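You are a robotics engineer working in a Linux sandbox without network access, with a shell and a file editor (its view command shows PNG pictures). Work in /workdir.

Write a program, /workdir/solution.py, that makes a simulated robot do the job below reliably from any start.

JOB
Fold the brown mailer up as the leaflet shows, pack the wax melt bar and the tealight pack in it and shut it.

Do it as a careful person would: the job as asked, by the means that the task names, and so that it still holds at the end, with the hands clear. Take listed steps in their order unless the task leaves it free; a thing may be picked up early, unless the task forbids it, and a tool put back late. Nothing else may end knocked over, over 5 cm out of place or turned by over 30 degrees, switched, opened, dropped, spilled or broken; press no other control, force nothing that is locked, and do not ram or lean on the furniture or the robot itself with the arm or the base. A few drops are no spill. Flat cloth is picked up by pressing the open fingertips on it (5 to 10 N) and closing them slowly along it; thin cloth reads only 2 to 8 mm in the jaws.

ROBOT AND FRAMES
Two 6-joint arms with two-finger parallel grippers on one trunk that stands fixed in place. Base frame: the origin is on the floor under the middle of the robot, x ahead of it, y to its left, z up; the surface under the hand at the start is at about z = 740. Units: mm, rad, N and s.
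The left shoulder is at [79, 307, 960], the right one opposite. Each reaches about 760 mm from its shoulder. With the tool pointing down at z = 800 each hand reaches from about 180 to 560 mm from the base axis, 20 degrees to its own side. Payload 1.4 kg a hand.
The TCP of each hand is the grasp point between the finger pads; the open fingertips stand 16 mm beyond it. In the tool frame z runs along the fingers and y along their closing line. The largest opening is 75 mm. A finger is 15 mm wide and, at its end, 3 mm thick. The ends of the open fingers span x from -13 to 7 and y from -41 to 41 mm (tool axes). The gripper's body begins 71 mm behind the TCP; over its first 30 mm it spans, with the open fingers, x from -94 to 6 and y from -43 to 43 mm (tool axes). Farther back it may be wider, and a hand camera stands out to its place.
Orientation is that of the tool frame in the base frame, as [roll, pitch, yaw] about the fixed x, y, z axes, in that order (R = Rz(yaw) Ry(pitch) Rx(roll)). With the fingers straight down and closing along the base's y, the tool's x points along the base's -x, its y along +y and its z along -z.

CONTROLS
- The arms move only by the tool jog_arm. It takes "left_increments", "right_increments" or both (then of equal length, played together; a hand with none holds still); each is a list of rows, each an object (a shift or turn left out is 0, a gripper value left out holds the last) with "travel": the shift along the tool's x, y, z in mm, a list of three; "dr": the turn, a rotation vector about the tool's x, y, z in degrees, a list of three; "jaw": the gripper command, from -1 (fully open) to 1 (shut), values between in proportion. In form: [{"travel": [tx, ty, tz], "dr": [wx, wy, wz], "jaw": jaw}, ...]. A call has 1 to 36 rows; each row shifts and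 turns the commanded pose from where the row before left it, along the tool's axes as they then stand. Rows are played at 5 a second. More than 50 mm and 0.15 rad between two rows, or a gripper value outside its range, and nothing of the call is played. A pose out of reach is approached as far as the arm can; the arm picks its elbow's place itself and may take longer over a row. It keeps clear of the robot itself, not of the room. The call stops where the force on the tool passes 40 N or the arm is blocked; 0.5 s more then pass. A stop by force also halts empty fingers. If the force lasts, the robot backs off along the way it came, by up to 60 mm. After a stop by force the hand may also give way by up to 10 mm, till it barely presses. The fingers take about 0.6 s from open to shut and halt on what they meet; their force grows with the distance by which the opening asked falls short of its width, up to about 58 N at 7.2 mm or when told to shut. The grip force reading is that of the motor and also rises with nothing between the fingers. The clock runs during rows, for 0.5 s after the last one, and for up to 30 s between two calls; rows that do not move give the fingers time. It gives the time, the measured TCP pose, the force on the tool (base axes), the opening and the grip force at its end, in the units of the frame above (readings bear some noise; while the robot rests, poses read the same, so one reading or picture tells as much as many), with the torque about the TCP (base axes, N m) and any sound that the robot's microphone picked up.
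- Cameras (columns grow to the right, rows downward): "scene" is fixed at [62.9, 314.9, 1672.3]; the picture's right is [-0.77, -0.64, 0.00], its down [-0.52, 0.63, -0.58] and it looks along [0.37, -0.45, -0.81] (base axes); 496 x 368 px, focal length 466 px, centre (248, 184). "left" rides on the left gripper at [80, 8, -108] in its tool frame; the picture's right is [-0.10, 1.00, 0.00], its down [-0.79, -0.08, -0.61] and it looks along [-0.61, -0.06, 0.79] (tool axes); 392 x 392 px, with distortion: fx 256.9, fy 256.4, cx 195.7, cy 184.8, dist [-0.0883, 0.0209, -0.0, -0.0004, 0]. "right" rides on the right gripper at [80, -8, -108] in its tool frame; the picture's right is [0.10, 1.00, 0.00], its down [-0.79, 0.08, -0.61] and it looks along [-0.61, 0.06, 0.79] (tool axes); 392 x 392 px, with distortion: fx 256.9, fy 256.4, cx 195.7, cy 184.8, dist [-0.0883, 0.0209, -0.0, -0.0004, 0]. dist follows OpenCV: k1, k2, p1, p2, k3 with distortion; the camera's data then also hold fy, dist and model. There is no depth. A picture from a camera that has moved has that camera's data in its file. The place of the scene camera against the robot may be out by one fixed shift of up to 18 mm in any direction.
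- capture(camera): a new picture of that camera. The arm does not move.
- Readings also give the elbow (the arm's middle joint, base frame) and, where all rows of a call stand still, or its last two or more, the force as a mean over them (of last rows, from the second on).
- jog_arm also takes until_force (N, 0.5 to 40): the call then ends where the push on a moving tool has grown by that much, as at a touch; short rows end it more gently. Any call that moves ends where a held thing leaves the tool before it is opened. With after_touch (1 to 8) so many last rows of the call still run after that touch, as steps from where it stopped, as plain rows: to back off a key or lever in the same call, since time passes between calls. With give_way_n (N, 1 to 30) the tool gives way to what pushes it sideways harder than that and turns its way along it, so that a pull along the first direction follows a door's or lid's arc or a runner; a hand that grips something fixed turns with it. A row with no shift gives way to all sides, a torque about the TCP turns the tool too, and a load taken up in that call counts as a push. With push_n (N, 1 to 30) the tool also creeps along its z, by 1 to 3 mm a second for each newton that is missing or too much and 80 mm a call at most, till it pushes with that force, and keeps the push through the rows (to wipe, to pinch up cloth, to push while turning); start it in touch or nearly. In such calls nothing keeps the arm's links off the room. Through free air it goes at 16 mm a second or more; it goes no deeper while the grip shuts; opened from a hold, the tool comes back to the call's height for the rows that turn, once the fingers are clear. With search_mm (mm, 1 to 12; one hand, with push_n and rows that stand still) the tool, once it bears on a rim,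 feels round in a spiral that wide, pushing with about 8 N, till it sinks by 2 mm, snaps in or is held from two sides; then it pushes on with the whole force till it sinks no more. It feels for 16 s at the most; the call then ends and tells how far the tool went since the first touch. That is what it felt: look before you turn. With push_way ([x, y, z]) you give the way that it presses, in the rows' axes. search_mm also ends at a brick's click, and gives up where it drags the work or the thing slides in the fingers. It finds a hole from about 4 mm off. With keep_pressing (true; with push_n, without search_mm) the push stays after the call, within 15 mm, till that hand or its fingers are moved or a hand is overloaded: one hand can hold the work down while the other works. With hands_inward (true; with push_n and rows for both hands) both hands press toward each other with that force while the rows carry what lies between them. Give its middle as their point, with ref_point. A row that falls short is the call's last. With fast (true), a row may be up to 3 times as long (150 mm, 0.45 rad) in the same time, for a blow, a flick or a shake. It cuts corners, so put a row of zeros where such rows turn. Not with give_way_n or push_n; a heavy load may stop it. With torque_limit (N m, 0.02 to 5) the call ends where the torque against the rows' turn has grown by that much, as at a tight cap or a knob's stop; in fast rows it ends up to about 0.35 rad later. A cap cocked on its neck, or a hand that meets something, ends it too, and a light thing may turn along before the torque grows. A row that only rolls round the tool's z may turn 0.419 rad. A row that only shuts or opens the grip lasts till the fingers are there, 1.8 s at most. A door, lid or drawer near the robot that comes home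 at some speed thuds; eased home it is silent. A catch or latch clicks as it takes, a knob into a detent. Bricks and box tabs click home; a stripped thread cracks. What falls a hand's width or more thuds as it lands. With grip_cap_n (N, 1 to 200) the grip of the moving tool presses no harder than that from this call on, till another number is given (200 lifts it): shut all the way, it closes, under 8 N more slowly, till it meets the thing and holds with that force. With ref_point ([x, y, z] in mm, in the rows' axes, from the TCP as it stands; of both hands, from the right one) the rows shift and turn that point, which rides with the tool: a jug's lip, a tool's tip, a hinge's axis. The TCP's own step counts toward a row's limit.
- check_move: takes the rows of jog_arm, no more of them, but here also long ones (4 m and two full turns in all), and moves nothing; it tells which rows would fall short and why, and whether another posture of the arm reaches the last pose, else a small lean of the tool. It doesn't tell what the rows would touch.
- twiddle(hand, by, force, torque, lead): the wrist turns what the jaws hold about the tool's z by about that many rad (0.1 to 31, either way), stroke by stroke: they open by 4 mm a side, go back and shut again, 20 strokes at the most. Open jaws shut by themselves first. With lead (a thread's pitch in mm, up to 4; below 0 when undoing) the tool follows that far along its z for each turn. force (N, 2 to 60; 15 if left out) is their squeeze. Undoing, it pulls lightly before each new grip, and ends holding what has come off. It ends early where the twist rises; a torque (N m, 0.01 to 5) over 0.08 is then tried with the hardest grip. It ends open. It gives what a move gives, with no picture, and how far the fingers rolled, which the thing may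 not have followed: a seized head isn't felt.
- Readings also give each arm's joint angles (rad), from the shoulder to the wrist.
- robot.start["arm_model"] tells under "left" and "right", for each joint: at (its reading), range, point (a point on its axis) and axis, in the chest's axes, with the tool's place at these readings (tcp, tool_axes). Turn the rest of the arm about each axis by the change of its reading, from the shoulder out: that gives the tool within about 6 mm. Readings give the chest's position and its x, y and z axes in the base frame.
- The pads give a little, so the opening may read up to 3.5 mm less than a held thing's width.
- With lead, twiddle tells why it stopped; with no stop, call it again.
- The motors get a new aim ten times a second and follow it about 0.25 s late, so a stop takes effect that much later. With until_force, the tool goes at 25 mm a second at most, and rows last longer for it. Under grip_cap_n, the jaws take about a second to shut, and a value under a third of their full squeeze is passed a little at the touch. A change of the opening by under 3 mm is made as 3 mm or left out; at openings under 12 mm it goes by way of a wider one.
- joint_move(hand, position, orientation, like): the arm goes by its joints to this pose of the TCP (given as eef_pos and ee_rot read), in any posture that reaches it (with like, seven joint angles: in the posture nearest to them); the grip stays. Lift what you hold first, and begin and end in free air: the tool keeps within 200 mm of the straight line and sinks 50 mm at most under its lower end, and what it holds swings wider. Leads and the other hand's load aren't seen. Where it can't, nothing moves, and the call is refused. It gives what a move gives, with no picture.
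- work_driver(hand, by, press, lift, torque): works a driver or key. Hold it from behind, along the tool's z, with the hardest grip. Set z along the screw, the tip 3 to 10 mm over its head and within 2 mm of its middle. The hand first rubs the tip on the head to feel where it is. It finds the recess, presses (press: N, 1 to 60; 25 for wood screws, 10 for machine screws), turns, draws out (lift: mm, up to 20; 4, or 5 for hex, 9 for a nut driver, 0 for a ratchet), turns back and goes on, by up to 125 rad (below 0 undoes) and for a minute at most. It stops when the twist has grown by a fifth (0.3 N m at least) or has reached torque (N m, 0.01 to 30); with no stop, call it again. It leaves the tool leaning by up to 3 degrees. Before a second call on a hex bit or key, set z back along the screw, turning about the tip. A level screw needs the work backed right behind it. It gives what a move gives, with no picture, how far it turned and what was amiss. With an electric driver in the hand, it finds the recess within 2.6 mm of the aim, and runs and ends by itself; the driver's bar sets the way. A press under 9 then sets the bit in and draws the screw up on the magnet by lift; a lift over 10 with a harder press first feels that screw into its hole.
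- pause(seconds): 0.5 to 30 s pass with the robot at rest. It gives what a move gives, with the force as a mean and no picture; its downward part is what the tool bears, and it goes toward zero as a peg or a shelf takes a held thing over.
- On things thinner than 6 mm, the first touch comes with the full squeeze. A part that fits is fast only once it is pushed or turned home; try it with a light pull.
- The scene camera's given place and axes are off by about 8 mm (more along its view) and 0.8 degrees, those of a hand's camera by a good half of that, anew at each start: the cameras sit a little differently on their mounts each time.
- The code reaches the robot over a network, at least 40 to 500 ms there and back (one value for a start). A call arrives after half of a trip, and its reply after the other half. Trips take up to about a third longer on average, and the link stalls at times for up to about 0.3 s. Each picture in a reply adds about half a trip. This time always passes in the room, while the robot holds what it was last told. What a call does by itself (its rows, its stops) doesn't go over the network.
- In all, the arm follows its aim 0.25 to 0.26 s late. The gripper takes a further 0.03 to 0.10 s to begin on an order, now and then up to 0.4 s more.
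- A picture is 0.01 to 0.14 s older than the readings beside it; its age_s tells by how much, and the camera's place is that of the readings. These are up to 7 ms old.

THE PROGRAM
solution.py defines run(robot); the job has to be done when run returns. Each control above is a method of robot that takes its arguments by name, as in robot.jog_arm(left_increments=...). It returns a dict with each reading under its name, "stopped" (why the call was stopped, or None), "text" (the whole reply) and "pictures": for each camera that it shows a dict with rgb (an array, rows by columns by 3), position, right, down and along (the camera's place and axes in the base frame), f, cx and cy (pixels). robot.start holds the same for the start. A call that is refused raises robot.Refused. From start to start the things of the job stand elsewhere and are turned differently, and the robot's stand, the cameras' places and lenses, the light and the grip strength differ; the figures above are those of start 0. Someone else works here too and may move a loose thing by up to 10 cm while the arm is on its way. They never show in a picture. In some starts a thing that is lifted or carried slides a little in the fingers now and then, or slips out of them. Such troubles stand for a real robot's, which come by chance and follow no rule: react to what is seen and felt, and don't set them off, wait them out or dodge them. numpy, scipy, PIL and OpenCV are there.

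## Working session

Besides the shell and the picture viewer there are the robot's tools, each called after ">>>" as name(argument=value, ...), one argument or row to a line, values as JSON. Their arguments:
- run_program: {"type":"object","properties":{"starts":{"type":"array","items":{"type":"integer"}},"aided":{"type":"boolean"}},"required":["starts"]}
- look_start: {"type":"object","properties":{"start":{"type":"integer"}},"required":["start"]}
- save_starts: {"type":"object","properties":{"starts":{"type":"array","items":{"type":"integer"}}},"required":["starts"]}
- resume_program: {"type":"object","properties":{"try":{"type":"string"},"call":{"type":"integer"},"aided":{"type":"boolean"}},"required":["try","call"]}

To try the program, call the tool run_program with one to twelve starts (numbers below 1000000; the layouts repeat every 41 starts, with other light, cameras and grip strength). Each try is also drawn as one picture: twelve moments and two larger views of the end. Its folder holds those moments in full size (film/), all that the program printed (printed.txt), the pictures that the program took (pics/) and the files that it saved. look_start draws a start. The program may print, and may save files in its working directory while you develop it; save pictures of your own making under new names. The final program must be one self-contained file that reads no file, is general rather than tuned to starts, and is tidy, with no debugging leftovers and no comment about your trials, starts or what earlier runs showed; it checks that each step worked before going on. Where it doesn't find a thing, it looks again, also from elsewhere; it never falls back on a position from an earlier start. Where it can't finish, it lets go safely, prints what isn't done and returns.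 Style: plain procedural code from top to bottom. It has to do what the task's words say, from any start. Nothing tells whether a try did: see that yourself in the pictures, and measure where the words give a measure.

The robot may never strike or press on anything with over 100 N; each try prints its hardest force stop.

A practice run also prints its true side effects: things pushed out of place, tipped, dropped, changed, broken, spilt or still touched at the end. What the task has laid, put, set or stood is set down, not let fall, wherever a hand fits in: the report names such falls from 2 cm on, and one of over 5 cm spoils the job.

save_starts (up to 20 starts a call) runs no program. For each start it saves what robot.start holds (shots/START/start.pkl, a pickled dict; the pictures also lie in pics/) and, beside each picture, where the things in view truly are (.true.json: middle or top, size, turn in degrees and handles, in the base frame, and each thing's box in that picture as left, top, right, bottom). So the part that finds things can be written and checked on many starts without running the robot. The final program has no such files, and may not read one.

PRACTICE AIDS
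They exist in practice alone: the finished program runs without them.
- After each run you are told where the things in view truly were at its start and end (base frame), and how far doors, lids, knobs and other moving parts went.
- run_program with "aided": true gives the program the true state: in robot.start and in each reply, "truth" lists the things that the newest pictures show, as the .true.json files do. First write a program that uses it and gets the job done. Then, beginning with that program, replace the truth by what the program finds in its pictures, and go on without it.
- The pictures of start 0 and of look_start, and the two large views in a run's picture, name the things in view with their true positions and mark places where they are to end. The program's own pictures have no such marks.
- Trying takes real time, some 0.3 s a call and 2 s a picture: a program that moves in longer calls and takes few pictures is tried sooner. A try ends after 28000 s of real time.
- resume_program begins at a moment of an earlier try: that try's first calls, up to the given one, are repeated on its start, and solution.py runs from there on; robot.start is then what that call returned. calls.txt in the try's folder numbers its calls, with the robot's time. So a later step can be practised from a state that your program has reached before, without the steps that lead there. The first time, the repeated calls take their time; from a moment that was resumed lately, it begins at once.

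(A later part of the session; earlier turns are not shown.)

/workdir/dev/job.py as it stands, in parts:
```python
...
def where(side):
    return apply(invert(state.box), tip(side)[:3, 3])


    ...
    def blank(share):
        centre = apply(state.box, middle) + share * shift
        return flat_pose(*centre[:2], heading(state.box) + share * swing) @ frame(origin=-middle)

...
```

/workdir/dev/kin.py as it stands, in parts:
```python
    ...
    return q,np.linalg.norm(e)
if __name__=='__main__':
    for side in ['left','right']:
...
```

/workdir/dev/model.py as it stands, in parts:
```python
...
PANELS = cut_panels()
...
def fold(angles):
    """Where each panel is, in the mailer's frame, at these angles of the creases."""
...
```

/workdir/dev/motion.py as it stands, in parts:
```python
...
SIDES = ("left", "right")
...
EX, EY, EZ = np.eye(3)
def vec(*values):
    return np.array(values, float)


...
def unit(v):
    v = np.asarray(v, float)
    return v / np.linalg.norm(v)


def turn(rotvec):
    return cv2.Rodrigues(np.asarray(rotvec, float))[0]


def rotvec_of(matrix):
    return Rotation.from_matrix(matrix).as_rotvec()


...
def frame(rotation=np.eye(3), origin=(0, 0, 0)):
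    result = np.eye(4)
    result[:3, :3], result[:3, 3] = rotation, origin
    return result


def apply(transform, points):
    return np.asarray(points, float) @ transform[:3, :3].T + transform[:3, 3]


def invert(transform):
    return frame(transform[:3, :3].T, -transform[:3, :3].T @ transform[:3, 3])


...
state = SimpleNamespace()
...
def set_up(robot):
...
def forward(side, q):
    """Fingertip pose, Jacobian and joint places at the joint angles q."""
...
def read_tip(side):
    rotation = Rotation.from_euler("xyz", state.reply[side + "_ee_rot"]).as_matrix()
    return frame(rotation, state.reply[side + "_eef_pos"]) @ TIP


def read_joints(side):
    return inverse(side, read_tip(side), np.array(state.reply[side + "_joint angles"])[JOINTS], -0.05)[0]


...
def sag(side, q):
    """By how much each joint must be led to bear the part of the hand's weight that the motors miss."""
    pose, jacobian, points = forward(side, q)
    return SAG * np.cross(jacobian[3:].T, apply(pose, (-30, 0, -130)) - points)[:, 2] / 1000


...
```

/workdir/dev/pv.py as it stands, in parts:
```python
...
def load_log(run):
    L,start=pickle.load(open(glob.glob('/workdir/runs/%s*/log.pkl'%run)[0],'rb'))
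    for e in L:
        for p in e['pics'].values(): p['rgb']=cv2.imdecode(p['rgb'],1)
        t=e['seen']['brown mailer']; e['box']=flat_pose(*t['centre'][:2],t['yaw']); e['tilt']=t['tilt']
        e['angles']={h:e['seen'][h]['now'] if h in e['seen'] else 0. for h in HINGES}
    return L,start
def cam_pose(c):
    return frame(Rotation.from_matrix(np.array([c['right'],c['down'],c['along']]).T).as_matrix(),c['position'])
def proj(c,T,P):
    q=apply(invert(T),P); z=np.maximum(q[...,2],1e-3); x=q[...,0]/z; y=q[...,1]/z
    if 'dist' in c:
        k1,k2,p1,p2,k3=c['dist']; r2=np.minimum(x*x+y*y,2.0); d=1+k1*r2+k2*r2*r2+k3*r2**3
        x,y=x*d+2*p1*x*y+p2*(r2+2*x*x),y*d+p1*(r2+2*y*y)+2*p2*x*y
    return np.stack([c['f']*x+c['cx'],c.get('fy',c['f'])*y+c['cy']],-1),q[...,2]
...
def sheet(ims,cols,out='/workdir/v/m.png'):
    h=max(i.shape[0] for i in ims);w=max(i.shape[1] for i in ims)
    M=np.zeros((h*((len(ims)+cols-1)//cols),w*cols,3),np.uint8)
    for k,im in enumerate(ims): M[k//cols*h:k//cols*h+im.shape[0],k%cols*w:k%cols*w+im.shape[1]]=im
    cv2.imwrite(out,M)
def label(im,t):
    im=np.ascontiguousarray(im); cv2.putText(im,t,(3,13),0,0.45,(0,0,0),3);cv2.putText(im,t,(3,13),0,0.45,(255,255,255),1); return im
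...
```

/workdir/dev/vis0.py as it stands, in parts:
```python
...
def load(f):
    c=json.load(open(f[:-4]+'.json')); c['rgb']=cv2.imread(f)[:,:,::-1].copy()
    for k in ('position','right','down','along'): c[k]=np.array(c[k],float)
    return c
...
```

View /workdir/v/m.png

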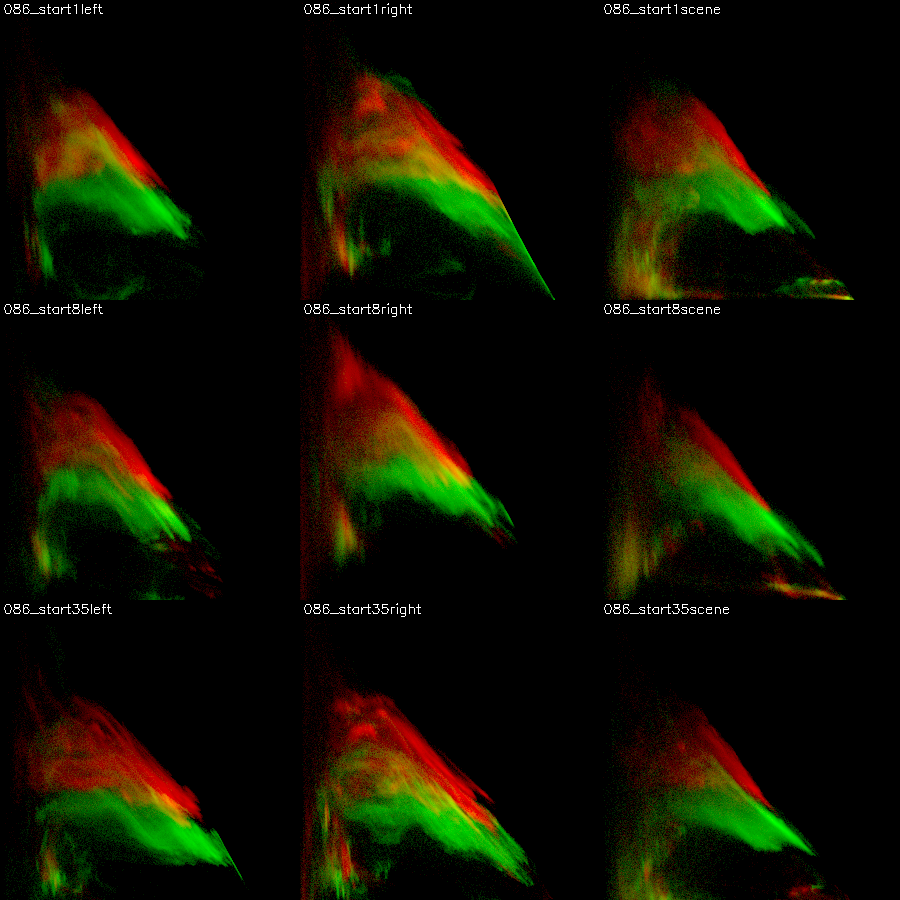

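```bash
cd /workdir/dev; cat > see.py <<'E'

# ---------------------------------------------------------------- finding the mailer's edges in a picture

NAMES = list(PANELS)
MAP_CORNER = vec(-225, -120)


def map_panels():
    """A picture of the flat blank, a pixel to the millimetre, that holds each panel's number."""
    numbers = np.full((400, 450), -1, np.int16)
    for number, (_, outline) in enumerate(PANELS.values()):
        cv2.fillPoly(numbers, [np.int32(np.round((outline[:, :2] - MAP_CORNER) * 16))], number, shift=4)
    return numbers


PANEL_MAP = map_panels()


def panel_at(points):
    column, row = np.clip(np.round(points[..., :2] - MAP_CORNER), 0, (449, 399)).astype(int).T
    return PANEL_MAP[row, column].T


def cut_edges():
    """Short pieces of all cuts and creases: their panel and their two ends on the flat blank."""
    pieces = []
    for number, (_, outline) in enumerate(PANELS.values()):
        for a, b in zip(outline, np.roll(outline, -1, 0)):
            ends = np.linspace(a, b, 1 + max(1, round(np.linalg.norm(b - a) / 8)))
            for p, q in zip(ends, ends[1:]):
                beyond = panel_at((p + q) / 2 + 1.2 * np.cross(unit(b - a), EZ))
                if np.linalg.norm(b - a) > 3 and (beyond < 0 or PANELS[NAMES[beyond]][0] != NAMES[number]):
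                    pieces.append((number, p, q))
    return np.array([piece[0] for piece in pieces]), np.array([piece[1:] for piece in pieces])


EDGE_PANEL, EDGE_ENDS = cut_edges()


def pixels(picture, points):
    """Where points, given in the camera's frame, are in its picture."""
    xy = points[..., :2] / np.maximum(points[..., 2:], 1.0)
    k1, k2 = picture.get("dist", (0, 0))[:2]
    r2 = np.minimum((xy ** 2).sum(-1, keepdims=True), 2.0)
    return xy * (1 + k1 * r2 + k2 * r2 ** 2) * (picture["f"], picture.get("fy", picture["f"])) + (picture["cx"], picture["cy"])


def placed(poses, panels, points):
    return np.einsum("nij,n...j->n...i", poses[panels, :3, :3], points) + poses[panels, :3, 3].reshape(-1, *[1] * (points.ndim - 2), 3)


def first_hit(poses, points):
    """The panel that the line of sight through each point meets first, and at what share of the way to the point."""
    eyes = -np.einsum("kji,kj->ki", poses[:, :3, :3], poses[:, :3, 3])[:, None]
    sights = points @ poses[:, :3, :3]
    share = (1.5 - eyes[..., 2]) / (sights[..., 2] + 1e-9)
    met = (panel_at(eyes + share[..., None] * sights) == np.arange(len(poses))[:, None]) & (share > 0)
    share = np.where(met, share, np.inf)
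    return np.where(met.any(0), share.argmin(0), -1), share.min(0)


def colour_layers(rgb):
    """Redness, lightness and a mask of the robot's dark hand."""
    logs = np.log(cv2.GaussianBlur(rgb.astype(np.float32), (0, 0), 0.6) + 6)
    soft = cv2.blur(logs, (5, 5))
    hand = np.uint8((soft[..., 0] - soft[..., 2] < 0.42) & (soft[..., 0] < 4.75))
    hand = cv2.dilate(cv2.morphologyEx(hand, cv2.MORPH_OPEN, np.ones((5, 5))), np.ones((7, 7)))
    return np.dstack([logs[..., 0] - logs[..., 1], logs[..., 1], 1 - hand]).astype(np.float32)


def edges_in_view(picture, poses):
    """The pieces of edge that the camera should see; `poses` are those of the panels in the camera's frame."""
    ends = placed(poses, EDGE_PANEL, EDGE_ENDS)
    middle = ends.mean(1)
    distance = np.linalg.norm(middle, axis=1)
    spot = pixels(picture, middle)
    inside = (middle[:, 2] > 30) & (spot > 0).all(1) & (spot < picture["rgb"].shape[1::-1]).all(1)
    chosen = np.flatnonzero(inside)
    chosen = chosen[(1 - first_hit(poses, middle[chosen])[1]) * distance[chosen] < 4]
    ends, middle, distance, spot = ends[chosen], middle[chosen], distance[chosen, None], spot[chosen]
    face = poses[EDGE_PANEL[chosen], :3, 2]
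    across = np.cross(ends[:, 1] - ends[:, 0], middle)
    across /= np.linalg.norm(across, axis=1, keepdims=True) + 1e-9
    near, far = (first_hit(poses, middle + sign * across * (1.5 + distance / 150))[0] for sign in (-1, 1))
    across[(near < 0) & (far >= 0)] *= -1
    outline = (near < 0) != (far < 0)
    flat = (near >= 0) & (far >= 0) & ((poses[near, :3, 2] * poses[far, :3, 2]).sum(1) > 0.9)
    toward = np.where(outline, (face * across).sum(1), -(face * middle).sum(1))
    lift = 1.5 * np.sign(toward)[:, None]
    run = pixels(picture, ends[:, 1]) - pixels(picture, ends[:, 0])
    length = np.linalg.norm(run, axis=1) + 1e-9
    normal = run[:, ::-1] * (1, -1) / length[:, None]
    normal *= np.sign((normal * (pixels(picture, middle + across) - spot)).sum(1))[:, None]
    return SimpleNamespace(panel=EDGE_PANEL[chosen], point=EDGE_ENDS[chosen].mean(1) + lift * EZ, normal=normal, length=length,
                           spot=pixels(picture, middle + lift * face), kind=np.where(outline, 0, np.where(flat, 1, 2)),
                           pitch=np.clip(0.6 * picture["f"] / distance[:, 0], 1, 2))


def cues(layers, edges, reach):
    """Steps and dark lines of the picture across each piece of edge, for each shift up to `reach`."""
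    across = np.arange(-reach - 5, reach + 6)[None, :, None, None] * (edges.normal * edges.pitch[:, None])[:, None, None]
    along = np.linspace(-1, 1, 7)[None, None, :, None] * (edges.normal[:, ::-1] * (1, -1) * np.clip(edges.length / 2, 4, 9)[:, None])[:, None, None]
    grid = np.float32(edges.spot[:, None, None] + across + along)
    strips = cv2.remap(layers, grid.reshape(len(grid), -1, 2), None, cv2.INTER_LINEAR).reshape(*grid.shape[:3], 3)
    red, light, free = strips.mean(2).transpose(2, 0, 1)

    def band(layer, *shifts):
        return sum(layer[:, 5 + shift:5 + shift + 2 * reach + 1] for shift in shifts) / len(shifts)

    step = band(red, -1, -2, -3, -4) - band(red, 1, 2, 3, 4)
    jump = band(light, -1, -2) - band(light, 1, 2)
    line = np.minimum(band(light, -3, -4), band(light, 3, 4)) - band(light, 0)
    return step, jump, line, band(red, -2, -3, -4), band(red, 2, 3, 4), band(free, -4, 0, 4) > 0.9, red, light, strips
E
cat > t2.py <<'E'
exec(open('pv.py').read()); exec(open('see.py').read())
import time
def llr(c,kind):
    step,jump,line,rin,rout,free=c[:6]; k=kind[:,None]
    a=2.2*np.tanh(step/0.06)+1.2*np.tanh(abs(jump)/0.08)-1.6
    b=3*np.tanh(line/0.04)-1.2
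    d=2.0*np.tanh(np.maximum(abs(jump)/0.12,line/0.06))-1.2
    return np.where(free,np.where(k==0,a,np.where(k==1,b,d))-3*(rin<0.12),0)
def search(like,J,w,starts,blurs):
    N,S=like.shape; rows=np.arange(N)*S
    d=starts
    for blur in blurs:
        table=np.log(0.3+0.7*cv2.GaussianBlur(like,(0,1),blur,borderType=cv2.BORDER_REFLECT))
        grad=np.gradient(table,axis=1)*w[:,None]
        H=np.linalg.inv(np.eye(J.shape[1])+J.T@(J*(0.5*w/(blur**2+1))[:,None]))
        for it in range(7):
            s=np.clip(d@J.T+S//2,0,S-1.001); i=s.astype(int); f=s-i; i+=rows
            d=d+((grad.take(i)*(1-f)+grad.take(i+1)*f)@J-d)@H
        sc=(table.take(i)*(1-f)+table.take(i+1)*f)@w-0.5*(d**2).sum(1)
        o=np.argsort(-sc)[:max(1,len(d)//3)]; d=d[o]
    return d[0],sc[o[0]],H
def poses_of(box,angles): 
    P=fold(angles); return np.array([box@P[n] for n in NAMES])
def fit6(p,world,sd=(0.05,10),T=None):
    T0=cam_pose(p) if T is None else T; layers=colour_layers(p['rgb']); L=np.diag([sd[0]]*3+[sd[1]]*3)
    cam=lambda d:T0@frame(turn((L@d)[:3]),(L@d)[3:])
    d=np.zeros(6); rng=np.random.default_rng(0)
    for reach,K,blurs in ((45,300,(6,4,2.5,1.5,1)),(12,1,(2.5,1.5,1,.7)),(6,1,(1,.7))):
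        ps=invert(cam(d))@world; e=edges_in_view(p,ps)
        if len(e.kind)<10: return None
        f=lambda d:(pixels(p,placed(invert(cam(d))@world,e.panel,e.point))*e.normal).sum(1)/e.pitch
        J=np.array([(f(d+0.01*u)-f(d))/0.01 for u in np.eye(6)]).T
        c=cues(layers,e,reach); like=np.exp(llr(c,e.kind)).astype(np.float32); w=np.minimum(e.length,12)/12*0.5
        dd,sc,H=search(like,J,w,rng.normal(size=(K,6))*(K>1),blurs); d=d+dd
    return cam(d),sc,(w*c[5][:,reach]).sum(),L@d,np.sqrt(np.diag(L@H@L)),e
def draw(p,e,im=None):
    im=p['rgb'][:,:,::-1].copy() if im is None else im
    for s,k in zip(e.spot,e.kind): cv2.circle(im,(int(s[0]+.5),int(s[1]+.5)),1,((0,255,0),(255,0,0),(255,0,255))[k],-1)
    return im
if __name__=='__main__':
    L,st=load_log(sys.argv[1]); ims=[]
    for k in range(int(sys.argv[2]),int(sys.argv[3])):
        e=L[k]
        for c in ('left','right'):
            p=e['pics'][c]; t=time.time(); r=fit6(p,poses_of(e['box'],e['angles']))
            if r is None: continue
            print(k,c[0],'t%d sc %.0f of %.0f'%(e['tilt'],r[1],r[2]),np.degrees(r[3][:3]),r[3][3:],'%.1fs'%(time.time()-t))
            ims.append(label(cv2.resize(draw(p,r[5])[::-1,::-1],None,fx=.8,fy=.8,interpolation=cv2.INTER_AREA),'%d %s'%(k,c)))
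    sheet(ims,5)
E
python3 t2.py 086_start8 1 21
```

```text
1 l t0 sc 64 of 77 [-5.1 -3.3 -1.6] [-2.9 -9.   3.2] 0.0s
1 r t0 sc 50 of 61 [ 1.7 -1.5  3.3] [-2.6  6.5 -7.9] 0.0s
2 l t0 sc 68 of 75 [-6.  -2.4 -0.7] [  1.3 -11.6   3.7] 0.0s
2 r t0 sc 31 of 52 [ 1.6 -0.5  3.5] [-9.8  3.5 -4.8] 0.0s
3 l t0 sc 47 of 55 [-5.6 -3.  -2.3] [  4.8 -12.7  10.4] 0.0s
3 r t0 sc 55 of 63 [ 2.4 -1.7  4. ] [-5.5 14.8 -8.6] 0.0s
4 l t0 sc 44 of 49 [-4.6 -4.3  3.1] [ 13.2 -13.4   2.4] 0.0s
4 r t0 sc 38 of 45 [ 1.9 -1.3  4.3] [ -2.4  16.6 -13.4] 0.0s
5 l t0 sc 21 of 32 [-5.4 -2.7  3.8] [ 11.7 -13.9   3.8] 0.0s
5 r t0 sc 46 of 61 [ 1.5 -2.8  3.6] [ -3.6  11.6 -14.7] 0.0s
6 l t8 sc 26 of 56 [-2.4  2.4  2.5] [-41.7  -4.7   8.3] 0.0s
6 r t8 sc 48 of 49 [-0.1  3.5  8.7] [-35.5  -2.3 -12.1] 0.0s
7 l t9 sc 42 of 57 [-3.4  3.2  3.7] [-41.9 -12.7  10.5] 0.0s
7 r t9 sc 13 of 36 [-2.5 -2.8  3.7] [ -2.1 -12.9  21.4] 0.0s
8 l t0 sc 32 of 39 [-4.6 -3.1  3.6] [ 13.9 -12.6   6.6] 0.0s
8 r t0 sc 42 of 40 [ 1.5 -1.3  4.1] [ -4.5  12.6 -12.8] 0.0s
9 l t0 sc 14 of 37 [-4.3 -3.   4.7] [ 7.4 -8.6 -2.2] 0.0s
9 r t0 sc 45 of 57 [ 1.6 -2.7  2.8] [  2.    8.3 -14.1] 0.0s
10 l t0 sc 14 of 36 [-4.4 -3.2  4.1] [ 8.4 -9.8 -2.3] 0.0s
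10 r t0 sc 48 of 56 [ 2.1 -3.2  2.5] [  3.7  13.9 -14.8] 0.0s
11 l t0 sc 29 of 53 [-6.7  0.2  0.6] [  4.6 -17.7   1.7] 0.1s
11 r t0 sc 46 of 66 [ 1.6 -1.1  3.3] [-2.3  7.4 -7.7] 0.1s
12 l t0 sc 41 of 49 [-4.8  1.4 -0.7] [-10.3  10.4  10.7] 0.0s
12 r t0 sc 45 of 66 [ 1.8 -0.9  3.2] [-3.3  8.3 -7.3] 0.0s
13 l t0 sc 27 of 47 [-5.2  2.7  3.7] [-8.9  8.6  1.5] 0.0s
13 r t0 sc 45 of 72 [ 1.1 -1.7  3.4] [-4.2  7.1 -5.7] 0.0s
14 l t0 sc 26 of 46 [-5.8  2.4  4.4] [-7.1  5.2  2.4] 0.0s
14 r t0 sc 42 of 74 [ 0.8 -2.3  4. ] [-1.5  4.6 -9.5] 0.0s
15 l t0 sc 28 of 48 [-5.8  2.7  4.5] [-8.4  4.1  4.1] 0.0s
15 r t0 sc 46 of 72 [ 1.  -2.1  3.9] [-0.2  3.7 -8.9] 0.1s
16 l t0 sc 29 of 48 [-5.9  2.7  5. ] [-7.1  2.2  5.6] 0.0s
16 r t0 sc 33 of 61 [ 1.3 -1.1  3.5] [  7.3  -6.  -15.8] 0.0s
17 l t1 sc 52 of 67 [-5.6 -4.7  1.3] [  7.9 -12.1  -2.5] 0.0s
17 r t1 sc 27 of 62 [ 1.2 -0.2  2.6] [ -2.5  -3.5 -19.6] 0.0s
18 l t0 sc 54 of 69 [-5.3 -4.5  1.6] [ 3.7 -9.  -3.6] 0.0s
18 r t0 sc 35 of 59 [ 0.9 -0.5  2.3] [ -0.6  -4.7 -19.8] 0.0s
19 l t0 sc 57 of 73 [-5.3 -4.3  1.5] [ 2.8 -8.2 -2.5] 0.0s
19 r t0 sc 34 of 59 [ 0.8 -0.4  2.5] [ -1.7  -4.7 -20.4] 0.0sTraceback (most recent call last):
  File "/workdir/dev/t2.py", line 43, in <module>
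    e=L[k]
      ~^^^
IndexError: list index out of range
```

```bash
cd /workdir/dev; python3 t2.py 086_start35 20 30 | cut -c1-70
```

```text
20 l t0 sc 57 of 76 [-1.9 -0.5  0.3] [-2.5 -4.3 -3.4] 0.0s
20 r t0 sc 24 of 47 [-0.7  2.1 -5.5] [-7.   7.6  0.5] 0.0s
21 l t0 sc 47 of 54 [-1.2 -0.8  0.4] [-1.2 -0.6 -3.9] 0.0s
21 r t0 sc 26 of 52 [-0.9  1.6 -5.4] [-6.   6.9  1.2] 0.0s
22 l t0 sc 47 of 54 [-1.7 -0.4  0.3] [-2.6 -3.3 -5.8] 0.0s
22 r t0 sc 42 of 63 [-0.1  3.1 -5.7] [-5.8  3.9  0.5] 0.0s
23 l t5 sc 40 of 47 [-4.4 -3.9  2.3] [  9.1 -13.9  -5.8] 0.0s
23 r t5 sc 45 of 63 [-6.3  2.8 -4.1] [ -1.4 -15.5 -11.1] 0.0s
24 l t0 sc 36 of 45 [-0.9 -0.4 -0.1] [-1.3  0.5 -6.3] 0.0s
24 r t0 sc 38 of 51 [-1.4  2.8 -3.4] [-2.3  6.7 -2.5] 0.0s
25 l t0 sc 10 of 60 [-5.3  0.3  0.8] [ -5.4 -11.8  -7. ] 0.0s
25 r t0 sc 28 of 60 [-2.   2.2 -3.3] [-2.3  5.9 -2.7] 0.0s
26 l t1 sc 28 of 42 [-2.8  0.7 -1. ] [-1.5 -3.4 -2.3] 0.0s
26 r t1 sc 51 of 65 [-1.7  5.  -4.8] [-8.1 -0.9 -3.9] 0.0s
27 l t0 sc 36 of 45 [-2.2  0.5 -0.7] [-3.5 -0.3 -2.8] 0.0s
27 r t0 sc 41 of 54 [-0.3  4.5 -4.3] [-5.5  3.7 -0.9] 0.0s
28 l t0 sc 20 of 41 [-1.7 -2.5 -0.5] [11.2 -3.   0.5] 0.0s
28 r t0 sc 37 of 52 [ 0.1  2.8 -4.3] [ 1.3 10.4 -6.3] 0.0s
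29 l t0 sc 21 of 42 [-1.7 -2.5 -0.5] [11.3 -3.   0.2] 0.0s
29 r t0 sc 11 of 15 [-1.1  1.4 -3.1] [ 3.3  2.8 -4. ] 0.0s
```

View /workdir/v/m.png

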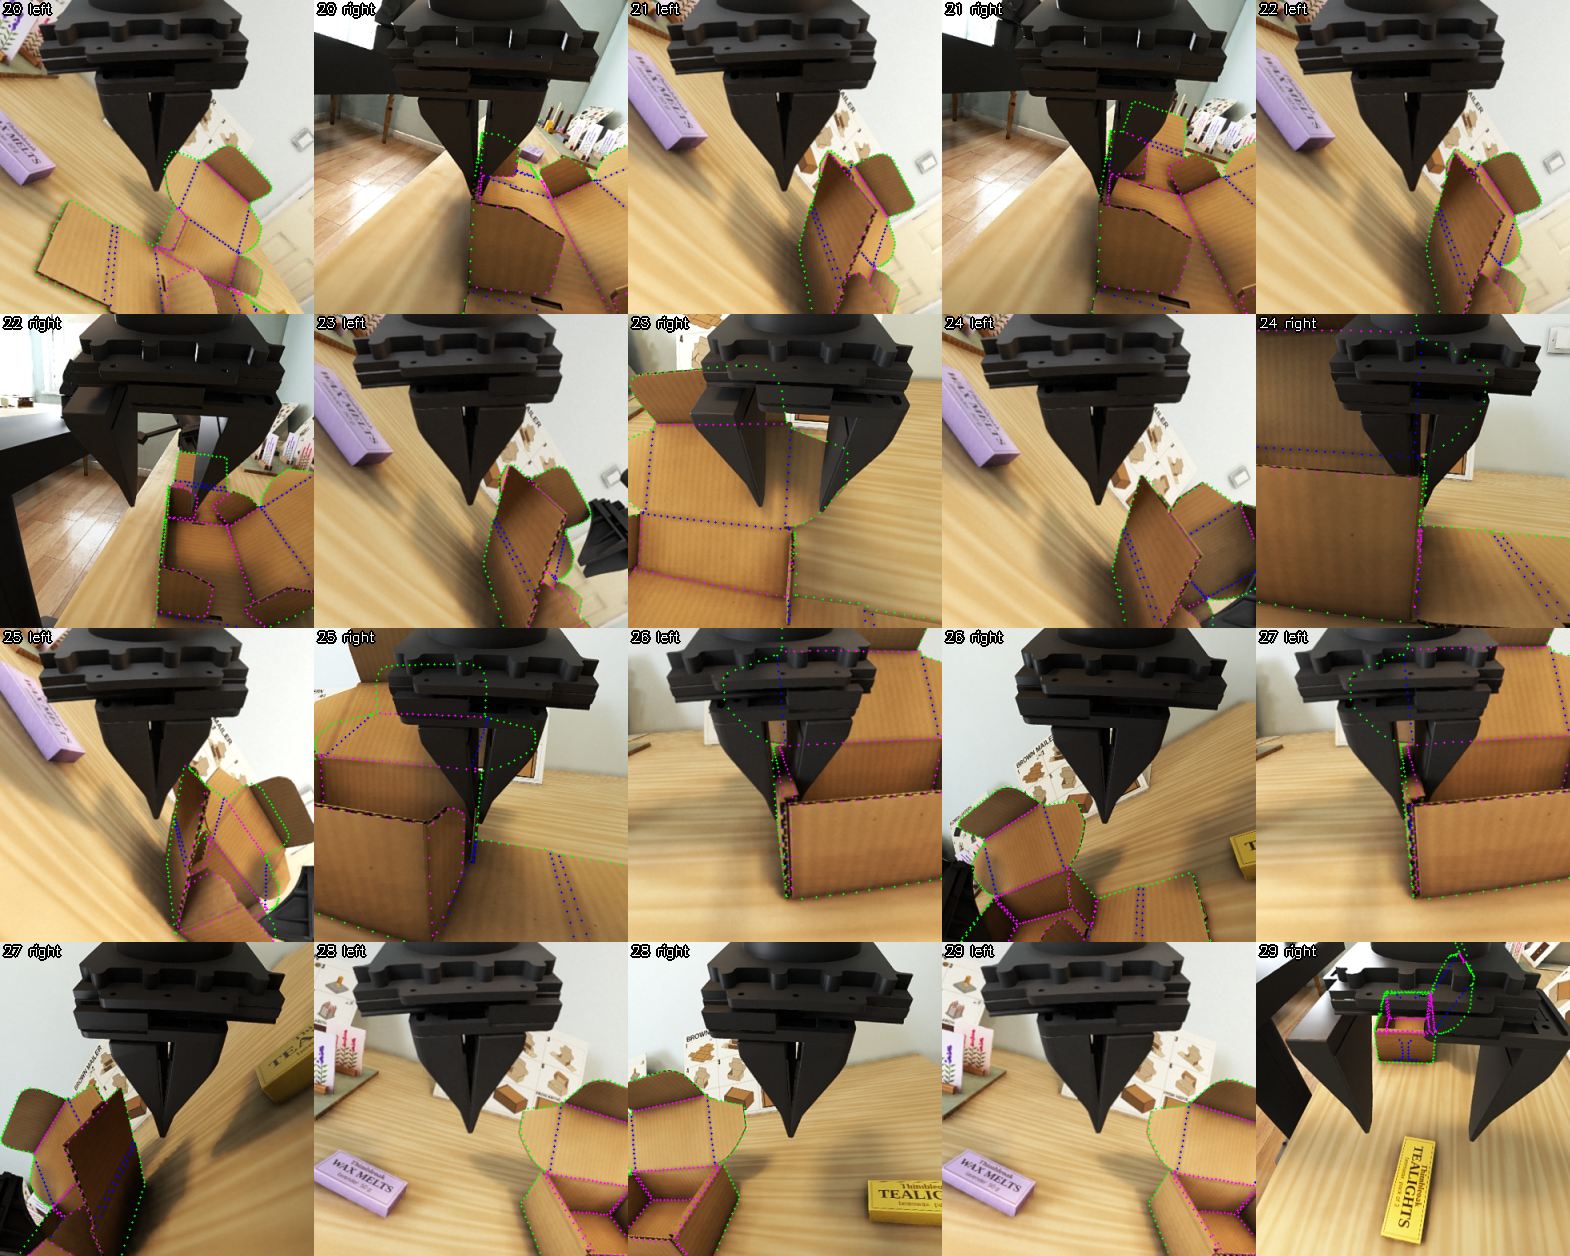

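```bash
cd /workdir/dev; cat > t3.py <<'E'
__name__='x'
exec(open('t2.py').read())
class R: pass
D={}
for run in ('086_start1','086_start8','086_start35'):
    L,st=load_log(run); r=R(); r.start=st; set_up(r)
    for side in SIDES:
        rows=[]
        for k,e in enumerate(L):
            if e['tilt']: continue
            p=e['pics'][side]; f=fit6(p,poses_of(e['box'],e['angles']),sd=(0.06,12))
            if f is None or f[1]<0.55*f[2] or f[2]<25: continue
            state.reply=e['reply']; q=read_joints(side); T,J,pts=forward(side,q)
            E=f[0]@invert(cam_pose(p))
            rows.append(dict(k=k,q=q,T=T,J=J,pts=pts,dp=apply(E,T[:3,3])-T[:3,3],dr=rotvec_of(E[:3,:3]),F=e['force'][side],sd=f[4],sag=sag(side,q),cam=cam_pose(p),step=e['step']))
        D[run,side]=rows
pickle.dump(D,open('/tmp/cal.pkl','wb'))
E
python3 t3.py; cat > t4.py <<'E'
exec(open('pv.py').read())
D=pickle.load(open('/tmp/cal.pkl','rb'))
def skew(v): return np.cross(np.eye(3),v)
def design(r,kind):
    T,J=r['T'],r['J']; R=T[:3,:3]; cols=[]; sds=[]
    cols.append(J); sds+=[0.04]*6
    arm=T[:3,3]-r['cam'][:3,3]
    cols.append(np.block([[R,-skew(arm)@R],[np.zeros((3,3)),R]])); sds+=[3]*3+[0.008]*3
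    g=np.cross(J[3:].T,apply(T,(-30,0,-130))-r['pts'])[:,2]/100
    if 'g' in kind: cols.append(J*g); sds+=[0.0,0.003,0.004,0.02,0.02,0.02]
    if 's' in kind: cols.append(J*np.tanh(g*8)); sds+=[0.01]*6
    if 'q' in kind: cols.append(J*(r['q']-[0,.8,1.2,.7,1.4,0])); sds+=[0.02]*6
    if 'c' in kind: cols.append(J*np.sin(r['q']));cols.append(J*np.cos(r['q'])); sds+=[0.02]*12
    if 'F' in kind: cols.append(J*(J[:3].T@r['F']/1000)); sds+=[0.005]*3+[0.02]*3
    return np.hstack(cols)*sds,np.array(sds)
for kind in ('','g','s','q','c','F','gq','gqF','gsqF'):
  out=[]
  for key,rows in D.items():
    W=np.r_[[1/1.5]*3,[1/0.007]*3]
    A=np.array([design(r,kind)[0]*W[:,None] for r in rows]); b=np.array([np.r_[r['dp'],r['dr']]*W for r in rows])
    res=[]
    for i in range(len(rows)):
        m=np.array([np.abs(r['q']-rows[i]['q']).max()>0.1 for r in rows]); a=A[m].reshape(-1,A.shape[2])
        x=np.linalg.solve(a.T@a+np.eye(a.shape[1]),a.T@b[m].ravel()); res.append((b[i]-A[i]@x)/W)
    res=np.array(res); out.append('%.1f/%.2f'%(np.median(np.linalg.norm(res[:,:3],axis=1)),np.degrees(np.median(np.linalg.norm(res[:,3:],axis=1)))))
    if kind in ('gqF',): print(key,len(rows),'raw %.1f'%np.median([np.linalg.norm(r['dp']) for r in rows]),np.degrees(x*design(rows[0],kind)[1])[np.r_[0:6,12:30]],(x*design(rows[0],kind)[1])[6:9])
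  print(kind,*out)
E
python3 t4.py
```

```text
 2.7/0.75 7.1/0.73 7.3/0.90 7.2/1.17 3.1/0.75 3.2/1.16
g 3.4/0.84 7.1/0.81 6.0/1.15 6.7/1.25 3.4/0.79 3.8/1.08
s 2.7/0.79 6.9/0.77 6.2/1.09 6.8/1.04 2.9/0.75 3.4/1.11
q 3.7/0.80 6.5/1.18 4.2/1.07 5.1/1.32 3.7/0.84 3.3/1.07
c 3.7/0.70 6.7/1.12 4.5/1.02 5.1/1.15 3.5/0.84 3.7/1.07
F 2.5/0.68 6.0/0.95 7.1/1.04 5.2/1.25 3.0/0.74 3.3/1.14
gq 3.8/0.78 5.7/1.10 3.9/1.05 5.1/1.29 4.0/0.88 3.6/1.00
('086_start1', 'left') 20 raw 7.8 [ 0.6 -0.6  1.2 -1.1  1.1 -1.8  0.  -0.   0.1 -0.1  0.2 -0.8  0.1  0.1 -0.1  0.2 -0.4  0.1  0.  -0.  -0.1 -0.1  0.8  0. ] [ 4.5 -2.5  5.1]
('086_start1', 'right') 20 raw 6.8 [-1.1  1.5 -3.7  3.2 -1.3  0.6  0.  -0.2 -0.2  0.6  1.   0.9 -1.3  0.8  1.  -0.8 -0.3 -0.4  0.  -0.3  0.1 -0.6  0.1 -0.9] [-0.6  4.2  1.2]
('086_start8', 'left') 13 raw 11.3 [-0.  -3.6  7.1 -7.6 -2.5  0.9  0.   0.   0.2 -1.6 -1.1 -2.5  1.5  0.8 -2.  -0.4  0.6  0.3  0.  -0.2  0.8 -1.8 -1.8  0.7] [0.3 1.5 0.1]
('086_start8', 'right') 16 raw 13.6 [-1.2 -0.1  0.3  1.5 -1.6  1.1  0.  -0.  -0.2  0.6 -0.1  0.2 -0.3 -1.3 -1.1 -1.4 -0.1  1.1  0.  -0.  -0.   0.7 -0.2 -0.7] [-2.6 -1.8 -7.8]
('086_start35', 'left') 24 raw 5.2 [-0.2 -0.7  1.5 -2.2  0.7  0.7  0.  -0.1  0.2 -1.  -0.1 -1.   0.6  1.4  0.4  0.9  0.6 -0.3  0.  -0.2  0.  -0.   0.1  0.7] [ 1.4 -2.7 -2.3]
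('086_start35', 'right') 28 raw 7.1 [ 0.2 -0.1  1.9 -2.3  0.  -4.3  0.   0.1  0.1 -2.6  0.3 -0.8  0.1  0.8 -0.4  0.8  0.2 -0.1  0.  -0.  -0.  -0.4 -0.2  0.1] [-2.5  4.7 -5.5]
gqF 3.3/0.73 4.2/1.14 4.1/1.11 5.0/1.73 3.4/0.73 3.5/1.09
gsqF 3.4/0.72 4.4/1.08 4.4/0.92 5.5/1.58 3.5/0.70 3.5/1.07
```

```bash
cd /workdir/dev; cat > t5.py <<'E'
s=open('t4.py').read(); exec(s[:s.index('for kind in')])
for key in (('086_start8','left'),('086_start8','right'),('086_start1','right')):
    rows=D[key]; W=np.r_[[1/1.5]*3,[1/0.007]*3]
    A=np.array([design(r,'')[0]*W[:,None] for r in rows]); b=np.array([np.r_[r['dp'],r['dr']]*W for r in rows]); a=A.reshape(-1,A.shape[2])
    x=np.linalg.solve(a.T@a+np.eye(a.shape[1]),a.T@b.ravel()); print(key)
    for r,Ai,bi in zip(rows,A,b):
        e=(bi-Ai@x)/W
        print('%2d'%r['k'],'q',np.round(r['q'],1),'dp',r['dp'].round(),'res',e[:3].round(),'dq',np.degrees(np.linalg.lstsq(r['J']*W[:,None],(bi-Ai[:,6:]@x[6:]),rcond=None)[0]),'F%.0f'%np.linalg.norm(r['F']))
E
python3 t5.py
```

```text
('086_start8', 'left')
 0 q [0.5 0.3 1.6 1.3 1.6 0.5] dp [  1. -14.  -4.] res [-6. -1.  0.] dq [ 1.1 -4.5  7.2 -8.6 -2.7  1.8] F0
 1 q [0.3 0.2 2.  0.7 1.3 0.4] dp [  4. -11.   4.] res [ 1. -3.  3.] dq [ 1.1 -3.3  5.  -7.8 -2.4  1.6] F0
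 2 q [0.  0.1 2.  0.8 1.3 0.1] dp [ 5. -5.  1.] res [-2.  2.  3.] dq [ 0.1 -4.   5.8 -7.7 -3.   0.7] F0
 3 q [0.  0.4 1.7 1.  1.4 0.1] dp [ 8. -4. -7.] res [-2.  5. -5.] dq [-0.8 -3.   6.5 -8.9 -4.  -0.2] F0
 4 q [-0.3  0.6  1.7  1.1  0.6 -0.3] dp [ 1. -2. -4.] res [-3.  0. -1.] dq [ 0.1 -4.1  7.4 -9.4 -3.6  0.1] F0
 5 q [-0.4  0.8  1.6  1.2  0.7 -0.5] dp [ 3.  0. -6.] res [-6.  2. -2.] dq [-0.3 -4.1  7.8 -9.3 -3.1 -0.8] F0
 8 q [-0.4  0.8  1.5  1.3  0.7 -0.5] dp [ 4. -1. -8.] res [-5.  0. -3.] dq [ 0.1 -3.4  6.9 -8.4 -3.2 -1. ] F0
12 q [ 0.8  0.1  2.4  0.1  1.6 -0.5] dp [ -5. -22.  13.] res [  0. -12.   4.] dq [ 2.6 -1.1  0.9 -3.6 -0.8  3.4] F0
13 q [ 0.5  0.2  2.5 -0.1  1.2 -1.1] dp [ -9. -10.  18.] res [-4.  0.  3.] dq [ 1.  -4.8  6.8 -8.2 -2.5  1.4] F14
15 q [ 0.5  0.2  2.5 -0.1  1.2 -1.1] dp [ -5. -12.  13.] res [-1. -2. -2.] dq [  0.6  -3.2   6.9 -10.6  -3.3   0.6] F14
16 q [ 0.5  0.2  2.5 -0.1  1.2 -1.1] dp [ -5. -12.  13.] res [-1. -2. -3.] dq [  0.8  -3.1   7.1 -11.1  -3.    0.6] F14
18 q [-0.3  0.3  2.3  0.2  0.7  0.1] dp [-2. -2.  9.] res [1. 2. 1.] dq [-0.1 -4.   6.7 -9.8 -3.2  1. ] F0
19 q [-0.3  0.3  2.3  0.2  0.7  0.1] dp [-0. -2. 10.] res [3. 2. 1.] dq [ 0.1 -4.   6.4 -9.8 -3.   1.5] F0
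('086_start8', 'right')
 0 q [0.5 0.2 1.6 1.3 1.6 0.5] dp [-4.  2. -4.] res [ -0.   7. -10.] dq [-0.1 -0.9  3.5 -3.3 -0.1  2.9] F0
 1 q [0.3 0.4 1.8 0.8 1.3 0.4] dp [-4. -8.  5.] res [-0.  1. -1.] dq [-1.6  0.1  0.5  0.3 -1.1  1.7] F0
 2 q [0.4 0.8 1.1 1.  1.3 0.4] dp [ -3. -11.  -1.] res [-1.  2. -6.] dq [-1.9 -0.5  2.9 -2.  -2.2  1.1] F0
 3 q [0.4 0.7 1.5 0.8 1.  0.3] dp [  3. -14.   6.] res [ 3. -1. -1.] dq [-2.1  2.1 -2.8  3.3 -1.7  1. ] F0
 4 q [0.5 1.  1.5 0.5 1.  0.4] dp [  2. -14.  13.] res [2. 0. 6.] dq [-2.2  0.2 -1.2  2.5 -2.2  1.5] F16
 5 q [0.7 1.  1.2 0.5 1.  0.7] dp [ -0. -19.   6.] res [-5. -3. -0.] dq [-1.7 -1.   2.2  0.4 -0.9  2.3] F0
 8 q [0.5 1.  1.4 0.6 1.3 0.5] dp [  3. -11.  13.] res [2. 0. 6.] dq [-2.1  0.1 -1.   2.1 -1.9  1.3] F16
 9 q [0.5 0.7 1.3 1.  1.3 0.4] dp [  7. -14.  10.] res [ 7. -3.  3.] dq [-2.9  4.3 -7.2  6.9 -2.9 -2.3] F0
10 q [0.4 0.9 1.1 1.1 1.3 0.3] dp [-1. -9. 16.] res [-0.  3.  9.] dq [-0.8  0.9 -3.7  4.5  0.8  2.6] F0
11 q [0.1 0.  2.1 0.8 1.2 0.2] dp [-4. -7.  6.] res [ 2. -1. -0.] dq [-2.   0.8 -0.4  0.8 -1.5  0.9] F0
12 q [0.1 0.  2.1 0.8 1.2 0.2] dp [-3. -8.  6.] res [ 3. -1. -0.] dq [-2.2  1.  -0.6  1.  -1.6  0.6] F0
13 q [ 0.2  0.2  2.4 -0.2  1.   0.6] dp [ -3. -10.  -1.] res [ 3.  1. -4.] dq [-2.   1.9 -0.1 -1.  -1.9  2. ] F0
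14 q [ 0.1  0.3  2.3 -0.1  0.9  0.5] dp [ -7. -10.   0.] res [-1.  2. -4.] dq [-1.7  0.8  1.2 -1.6 -1.3  3.2] F0
15 q [ 0.2  0.3  2.4 -0.2  0.9  0.5] dp [-7. -8.  0.] res [-1.  4. -4.] dq [-1.3  0.9  1.  -1.6 -1.2  3.3] F0
18 q [ 0.9  0.5  2.2 -0.2  1.5 -0.8] dp [  3. -21.   2.] res [ 2. -5.  3.] dq [-2.7 -0.8  1.2  0.4 -2.3 -0.1] F14
19 q [ 0.9  0.5  2.2 -0.2  1.5 -0.8] dp [  4. -21.   3.] res [ 2. -5.  3.] dq [-2.9 -0.8  1.   0.8 -2.7 -0.3] F14
('086_start1', 'right')
 0 q [0.5 0.2 1.6 1.3 1.6 0.5] dp [0. 0. 3.] res [-1. -4.  2.] dq [-0.6  1.2 -1.8  2.5  0.4  0.9] F0
 1 q [-0.1  1.   0.7  1.3  1.3 -0. ] dp [  4.   5. -12.] res [  6.   3. -10.] dq [-1.1  4.2 -4.   1.7 -3.   0.2] F0
 2 q [-0.1  0.8  1.   1.2  1.3 -0. ] dp [1. 0. 0.] res [ 2. -1.  1.] dq [-1.1  2.8 -4.   3.3 -1.2  0.7] F0
 3 q [-0.1  0.6  1.4  1.   1.2 -0. ] dp [ 1.  1. -3.] res [ 1. -1. -3.] dq [-1.2  1.9 -1.3  1.1 -1.5  0.8] F0
 4 q [-0.1  0.6  1.4  1.   1.2 -0. ] dp [ 3.  3. -4.] res [ 3.  1. -5.] dq [-1.   3.  -2.7  2.  -1.8  0.4] F0
 5 q [-0.1  0.7  1.6  1.   1.  -0.2] dp [8. 0. 5.] res [ 7. -2.  1.] dq [-0.9  3.8 -5.6  4.6 -0.8  0.5] F0
 6 q [ 0.   0.9  1.7  0.6  1.  -0.1] dp [ 2.  0. 11.] res [ 2. -2.  9.] dq [-1.2  0.7 -2.5  3.9 -1.1  1.3] F16
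 7 q [0.3 0.7 1.7 0.6 0.9 0.3] dp [ 1. -4.  4.] res [-1. -5.  1.] dq [-1.1  1.3 -2.1  3.8 -0.   0.8] F0
10 q [0.1 0.8 1.8 0.6 1.2 0.1] dp [5. 1. 7.] res [ 5. -2.  7.] dq [-1.4  2.3 -4.9  5.6 -1.7  0.1] F16
11 q [-0.   0.5  1.6  1.   1.2 -0. ] dp [0. 4. 3.] res [-0.  0.  1.] dq [-0.7  1.1 -1.4  1.7 -0.9  1.3] F0
12 q [ 0.   0.7  1.4  1.   1.4 -0. ] dp [1. 3. 6.] res [ 2. -0.  7.] dq [-0.4  1.8 -3.8  3.9  0.   1.3] F0
13 q [-0.5  0.2  1.9  1.1  1.2 -0.4] dp [2. 9. 2.] res [ 1.  5. -2.] dq [-0.4  0.8 -0.2  0.4 -1.6  2. ] F0
14 q [-0.5  0.2  1.9  1.1  1.2 -0.4] dp [-0.  9.  4.] res [-1.  4. -1.] dq [-0.5  0.4 -0.1  0.7 -1.5  2. ] F0
15 q [-0.4  0.4  2.1  0.5  0.7 -0.2] dp [2. 5. 3.] res [-0.  5. -2.] dq [-0.4  1.   0.2 -1.1 -1.2  3.2] F0
16 q [-0.5  0.4  2.1  0.4  0.7 -0.1] dp [1. 7. 2.] res [-1.  7. -3.] dq [ 0.1  1.1  0.2 -1.  -1.1  3.2] F0
17 q [-0.5  0.4  2.2  0.4  0.7 -0.1] dp [1. 7. 3.] res [-1.  7. -2.] dq [ 0.1  0.7  0.5 -1.2 -0.9  3.6] F0
18 q [ 0.3  0.   2.4  0.4  1.1 -1.2] dp [-6. -4. -4.] res [-0. -3. -2.] dq [-1.6  1.8 -1.3  1.6 -1.5  1. ] F0
20 q [ 0.3  0.3  2.4  0.1  1.1 -1.2] dp [-3. -6.  1.] res [ 3. -5.  4.] dq [-2.1  0.9 -2.1  3.2 -1.6  0.1] F14
21 q [ 0.3  0.3  2.4  0.1  1.1 -1.2] dp [-2. -5.  0.] res [ 4. -4.  3.] dq [-1.8  0.9 -1.7  2.1 -1.2  0.6] F14
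23 q [ 0.1  0.   2.3  0.6  1.1 -1.4] dp [-6. -3. -2.] res [ 0. -3. -2.] dq [-1.8  2.4 -2.1  2.6 -1.7 -0.1] F0
```

```bash
cd /workdir/dev; cat > t6.py <<'E'
exec(open('pv.py').read())
class R: pass
ims=[]
for n in (0,3,8,14,22,35):
    st=pickle.load(open('/workdir/shots/%d/start.pkl'%n,'rb')); r=R(); r.start=st; set_up(r)
    for side in SIDES:
        p=st['pictures'][side]; T=cam_pose(p); M=invert(read_tip(side))@T
        if n<4: print(M[:3,3],np.degrees(rotvec_of(M[:3,:3])))
        for y in (-1,1):
            P=np.array([(x,y*yy,0) for x in (7,-13) for yy in (37.5,41)]); uv,_=proj(p,M,P); c=uv[0].round().astype(int)
            im=cv2.resize(p['rgb'][c[1]-24:c[1]+26,c[0]-25:c[0]+25,::-1],None,fx=3,fy=3,interpolation=cv2.INTER_CUBIC)
            for u in uv: cv2.circle(im,tuple(((u-c+[25,24]+.5)*3).astype(int)),2,(0,255,0),-1)
            ims.append(im)
sheet(ims,8)
E
python3 t6.py
```

```text
[  79.5    8.3 -123.9] [-28.4 -31.4  91.6]
[  79.1   -8.  -123.4] [-30.5 -27.8  81. ]
[  80.2    8.3 -124.1] [-28.4 -31.3  91.8]
[  79.2   -6.9 -123.8] [-30.5 -27.7  81.1]
```

View /workdir/v/m.png

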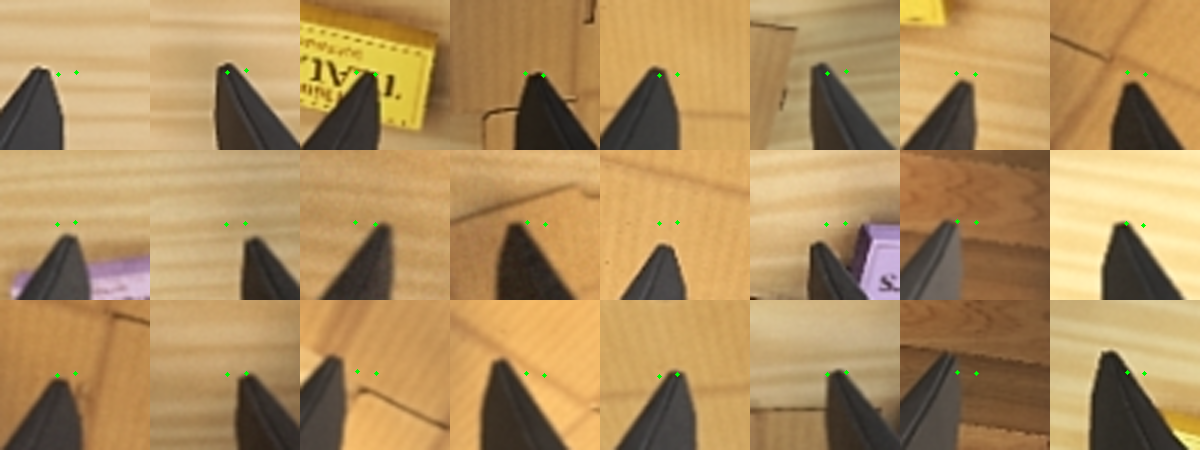

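```bash
cd /workdir/dev; cat > t6.py <<'E'
exec(open('pv.py').read())
class R: pass
ims=[]; s=5
Y,Z=np.meshgrid(np.arange(15,70,1/s),np.arange(10,-50,-1/s))
for side in SIDES:
  for y in (-1,1):
    W=[]
    for n in range(40):
        st=pickle.load(open('/workdir/shots/%d/start.pkl'%n,'rb')); r=R(); r.start=st; set_up(r)
        p=st['pictures'][side]; M=invert(read_tip(side))@cam_pose(p)
        uv=proj(p,M,np.dstack([0*Y+7,y*Y,Z]))[0].astype(np.float32)
        g=cv2.remap(p['rgb'][...,0].astype(np.float32),uv,None,cv2.INTER_CUBIC); W.append(np.clip((150-g)/70,0,1).astype(np.float32))
    ref=W[1]; 
    for it in range(2):
        sh=[]
        for w in W:
            m=cv2.matchTemplate(w,ref[35:170,40:-40],cv2.TM_CCOEFF_NORMED); _,v,_,l=cv2.minMaxLoc(m); sh.append((l[0]-40,l[1]-35,v))
        sh=np.array(sh); ok=sh[:,2]>0.85; mean=sh[ok,:2].mean(0)
        ref=np.median([cv2.warpAffine(w,np.float32([[1,0,mean[0]-a],[0,1,mean[1]-b]]),w.shape[::-1],borderMode=cv2.BORDER_REPLICATE) for w,(a,b,v) in zip(W,sh) if v>.85],0)
    print(side,y,ok.sum(),'sd',sh[ok,:2].std(0)/s,'top z',Z[np.flatnonzero(ref.max(1)>.5)[0],0])
    for z in (-1,-3,-6,-10,-15,-20,-30,-40):
        row=np.flatnonzero(ref[int((10-z)*s)]>.5); print('  ',z,(Y[0,row[[0,-1]]] if len(row) else ''),end='')
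    print(); ims.append(cv2.cvtColor(np.uint8(255-ref*255),8))
sheet(ims,4)
E
python3 t6.py
```

```text
left -1 1 sd [0. 0.] top z -6.399999999999942
   -1    -3    -6    -10 [43.8 45.6]   -15 [31.6 66.6]   -20 [30.  53.6]   -30 [26.8 37.8]   -40 [25.2 40.2]
left 1 23 sd [2.7 4.1] top z -4.599999999999948
   -1    -3    -6 [36.4 39. ]   -10 [35.2 39.8]   -15 [34.2 40.8]   -20 [33.  41.6]   -30 [31.6 43.6]   -40 [30.2 47.6]
right -1 29 sd [2.9 4.7] top z -2.7999999999999545
   -1    -3 [39.6 40.4]   -6 [37.8 41.2]   -10 [36.8 42. ]   -15 [35.6 42.8]   -20 [34.6 43.8]   -30 [33.  45.6]   -40 [31.6 49.8]
right 1 38 sd [3.4 4.9] top z -2.5999999999999552
   -1    -3 [36.  37.4]   -6 [34.2 38.2]   -10 [32.8 39. ]   -15 [31.  39.8]   -20 [29.4 40.8]   -30 [27.4 43. ]   -40 [25.6 47. ]
```

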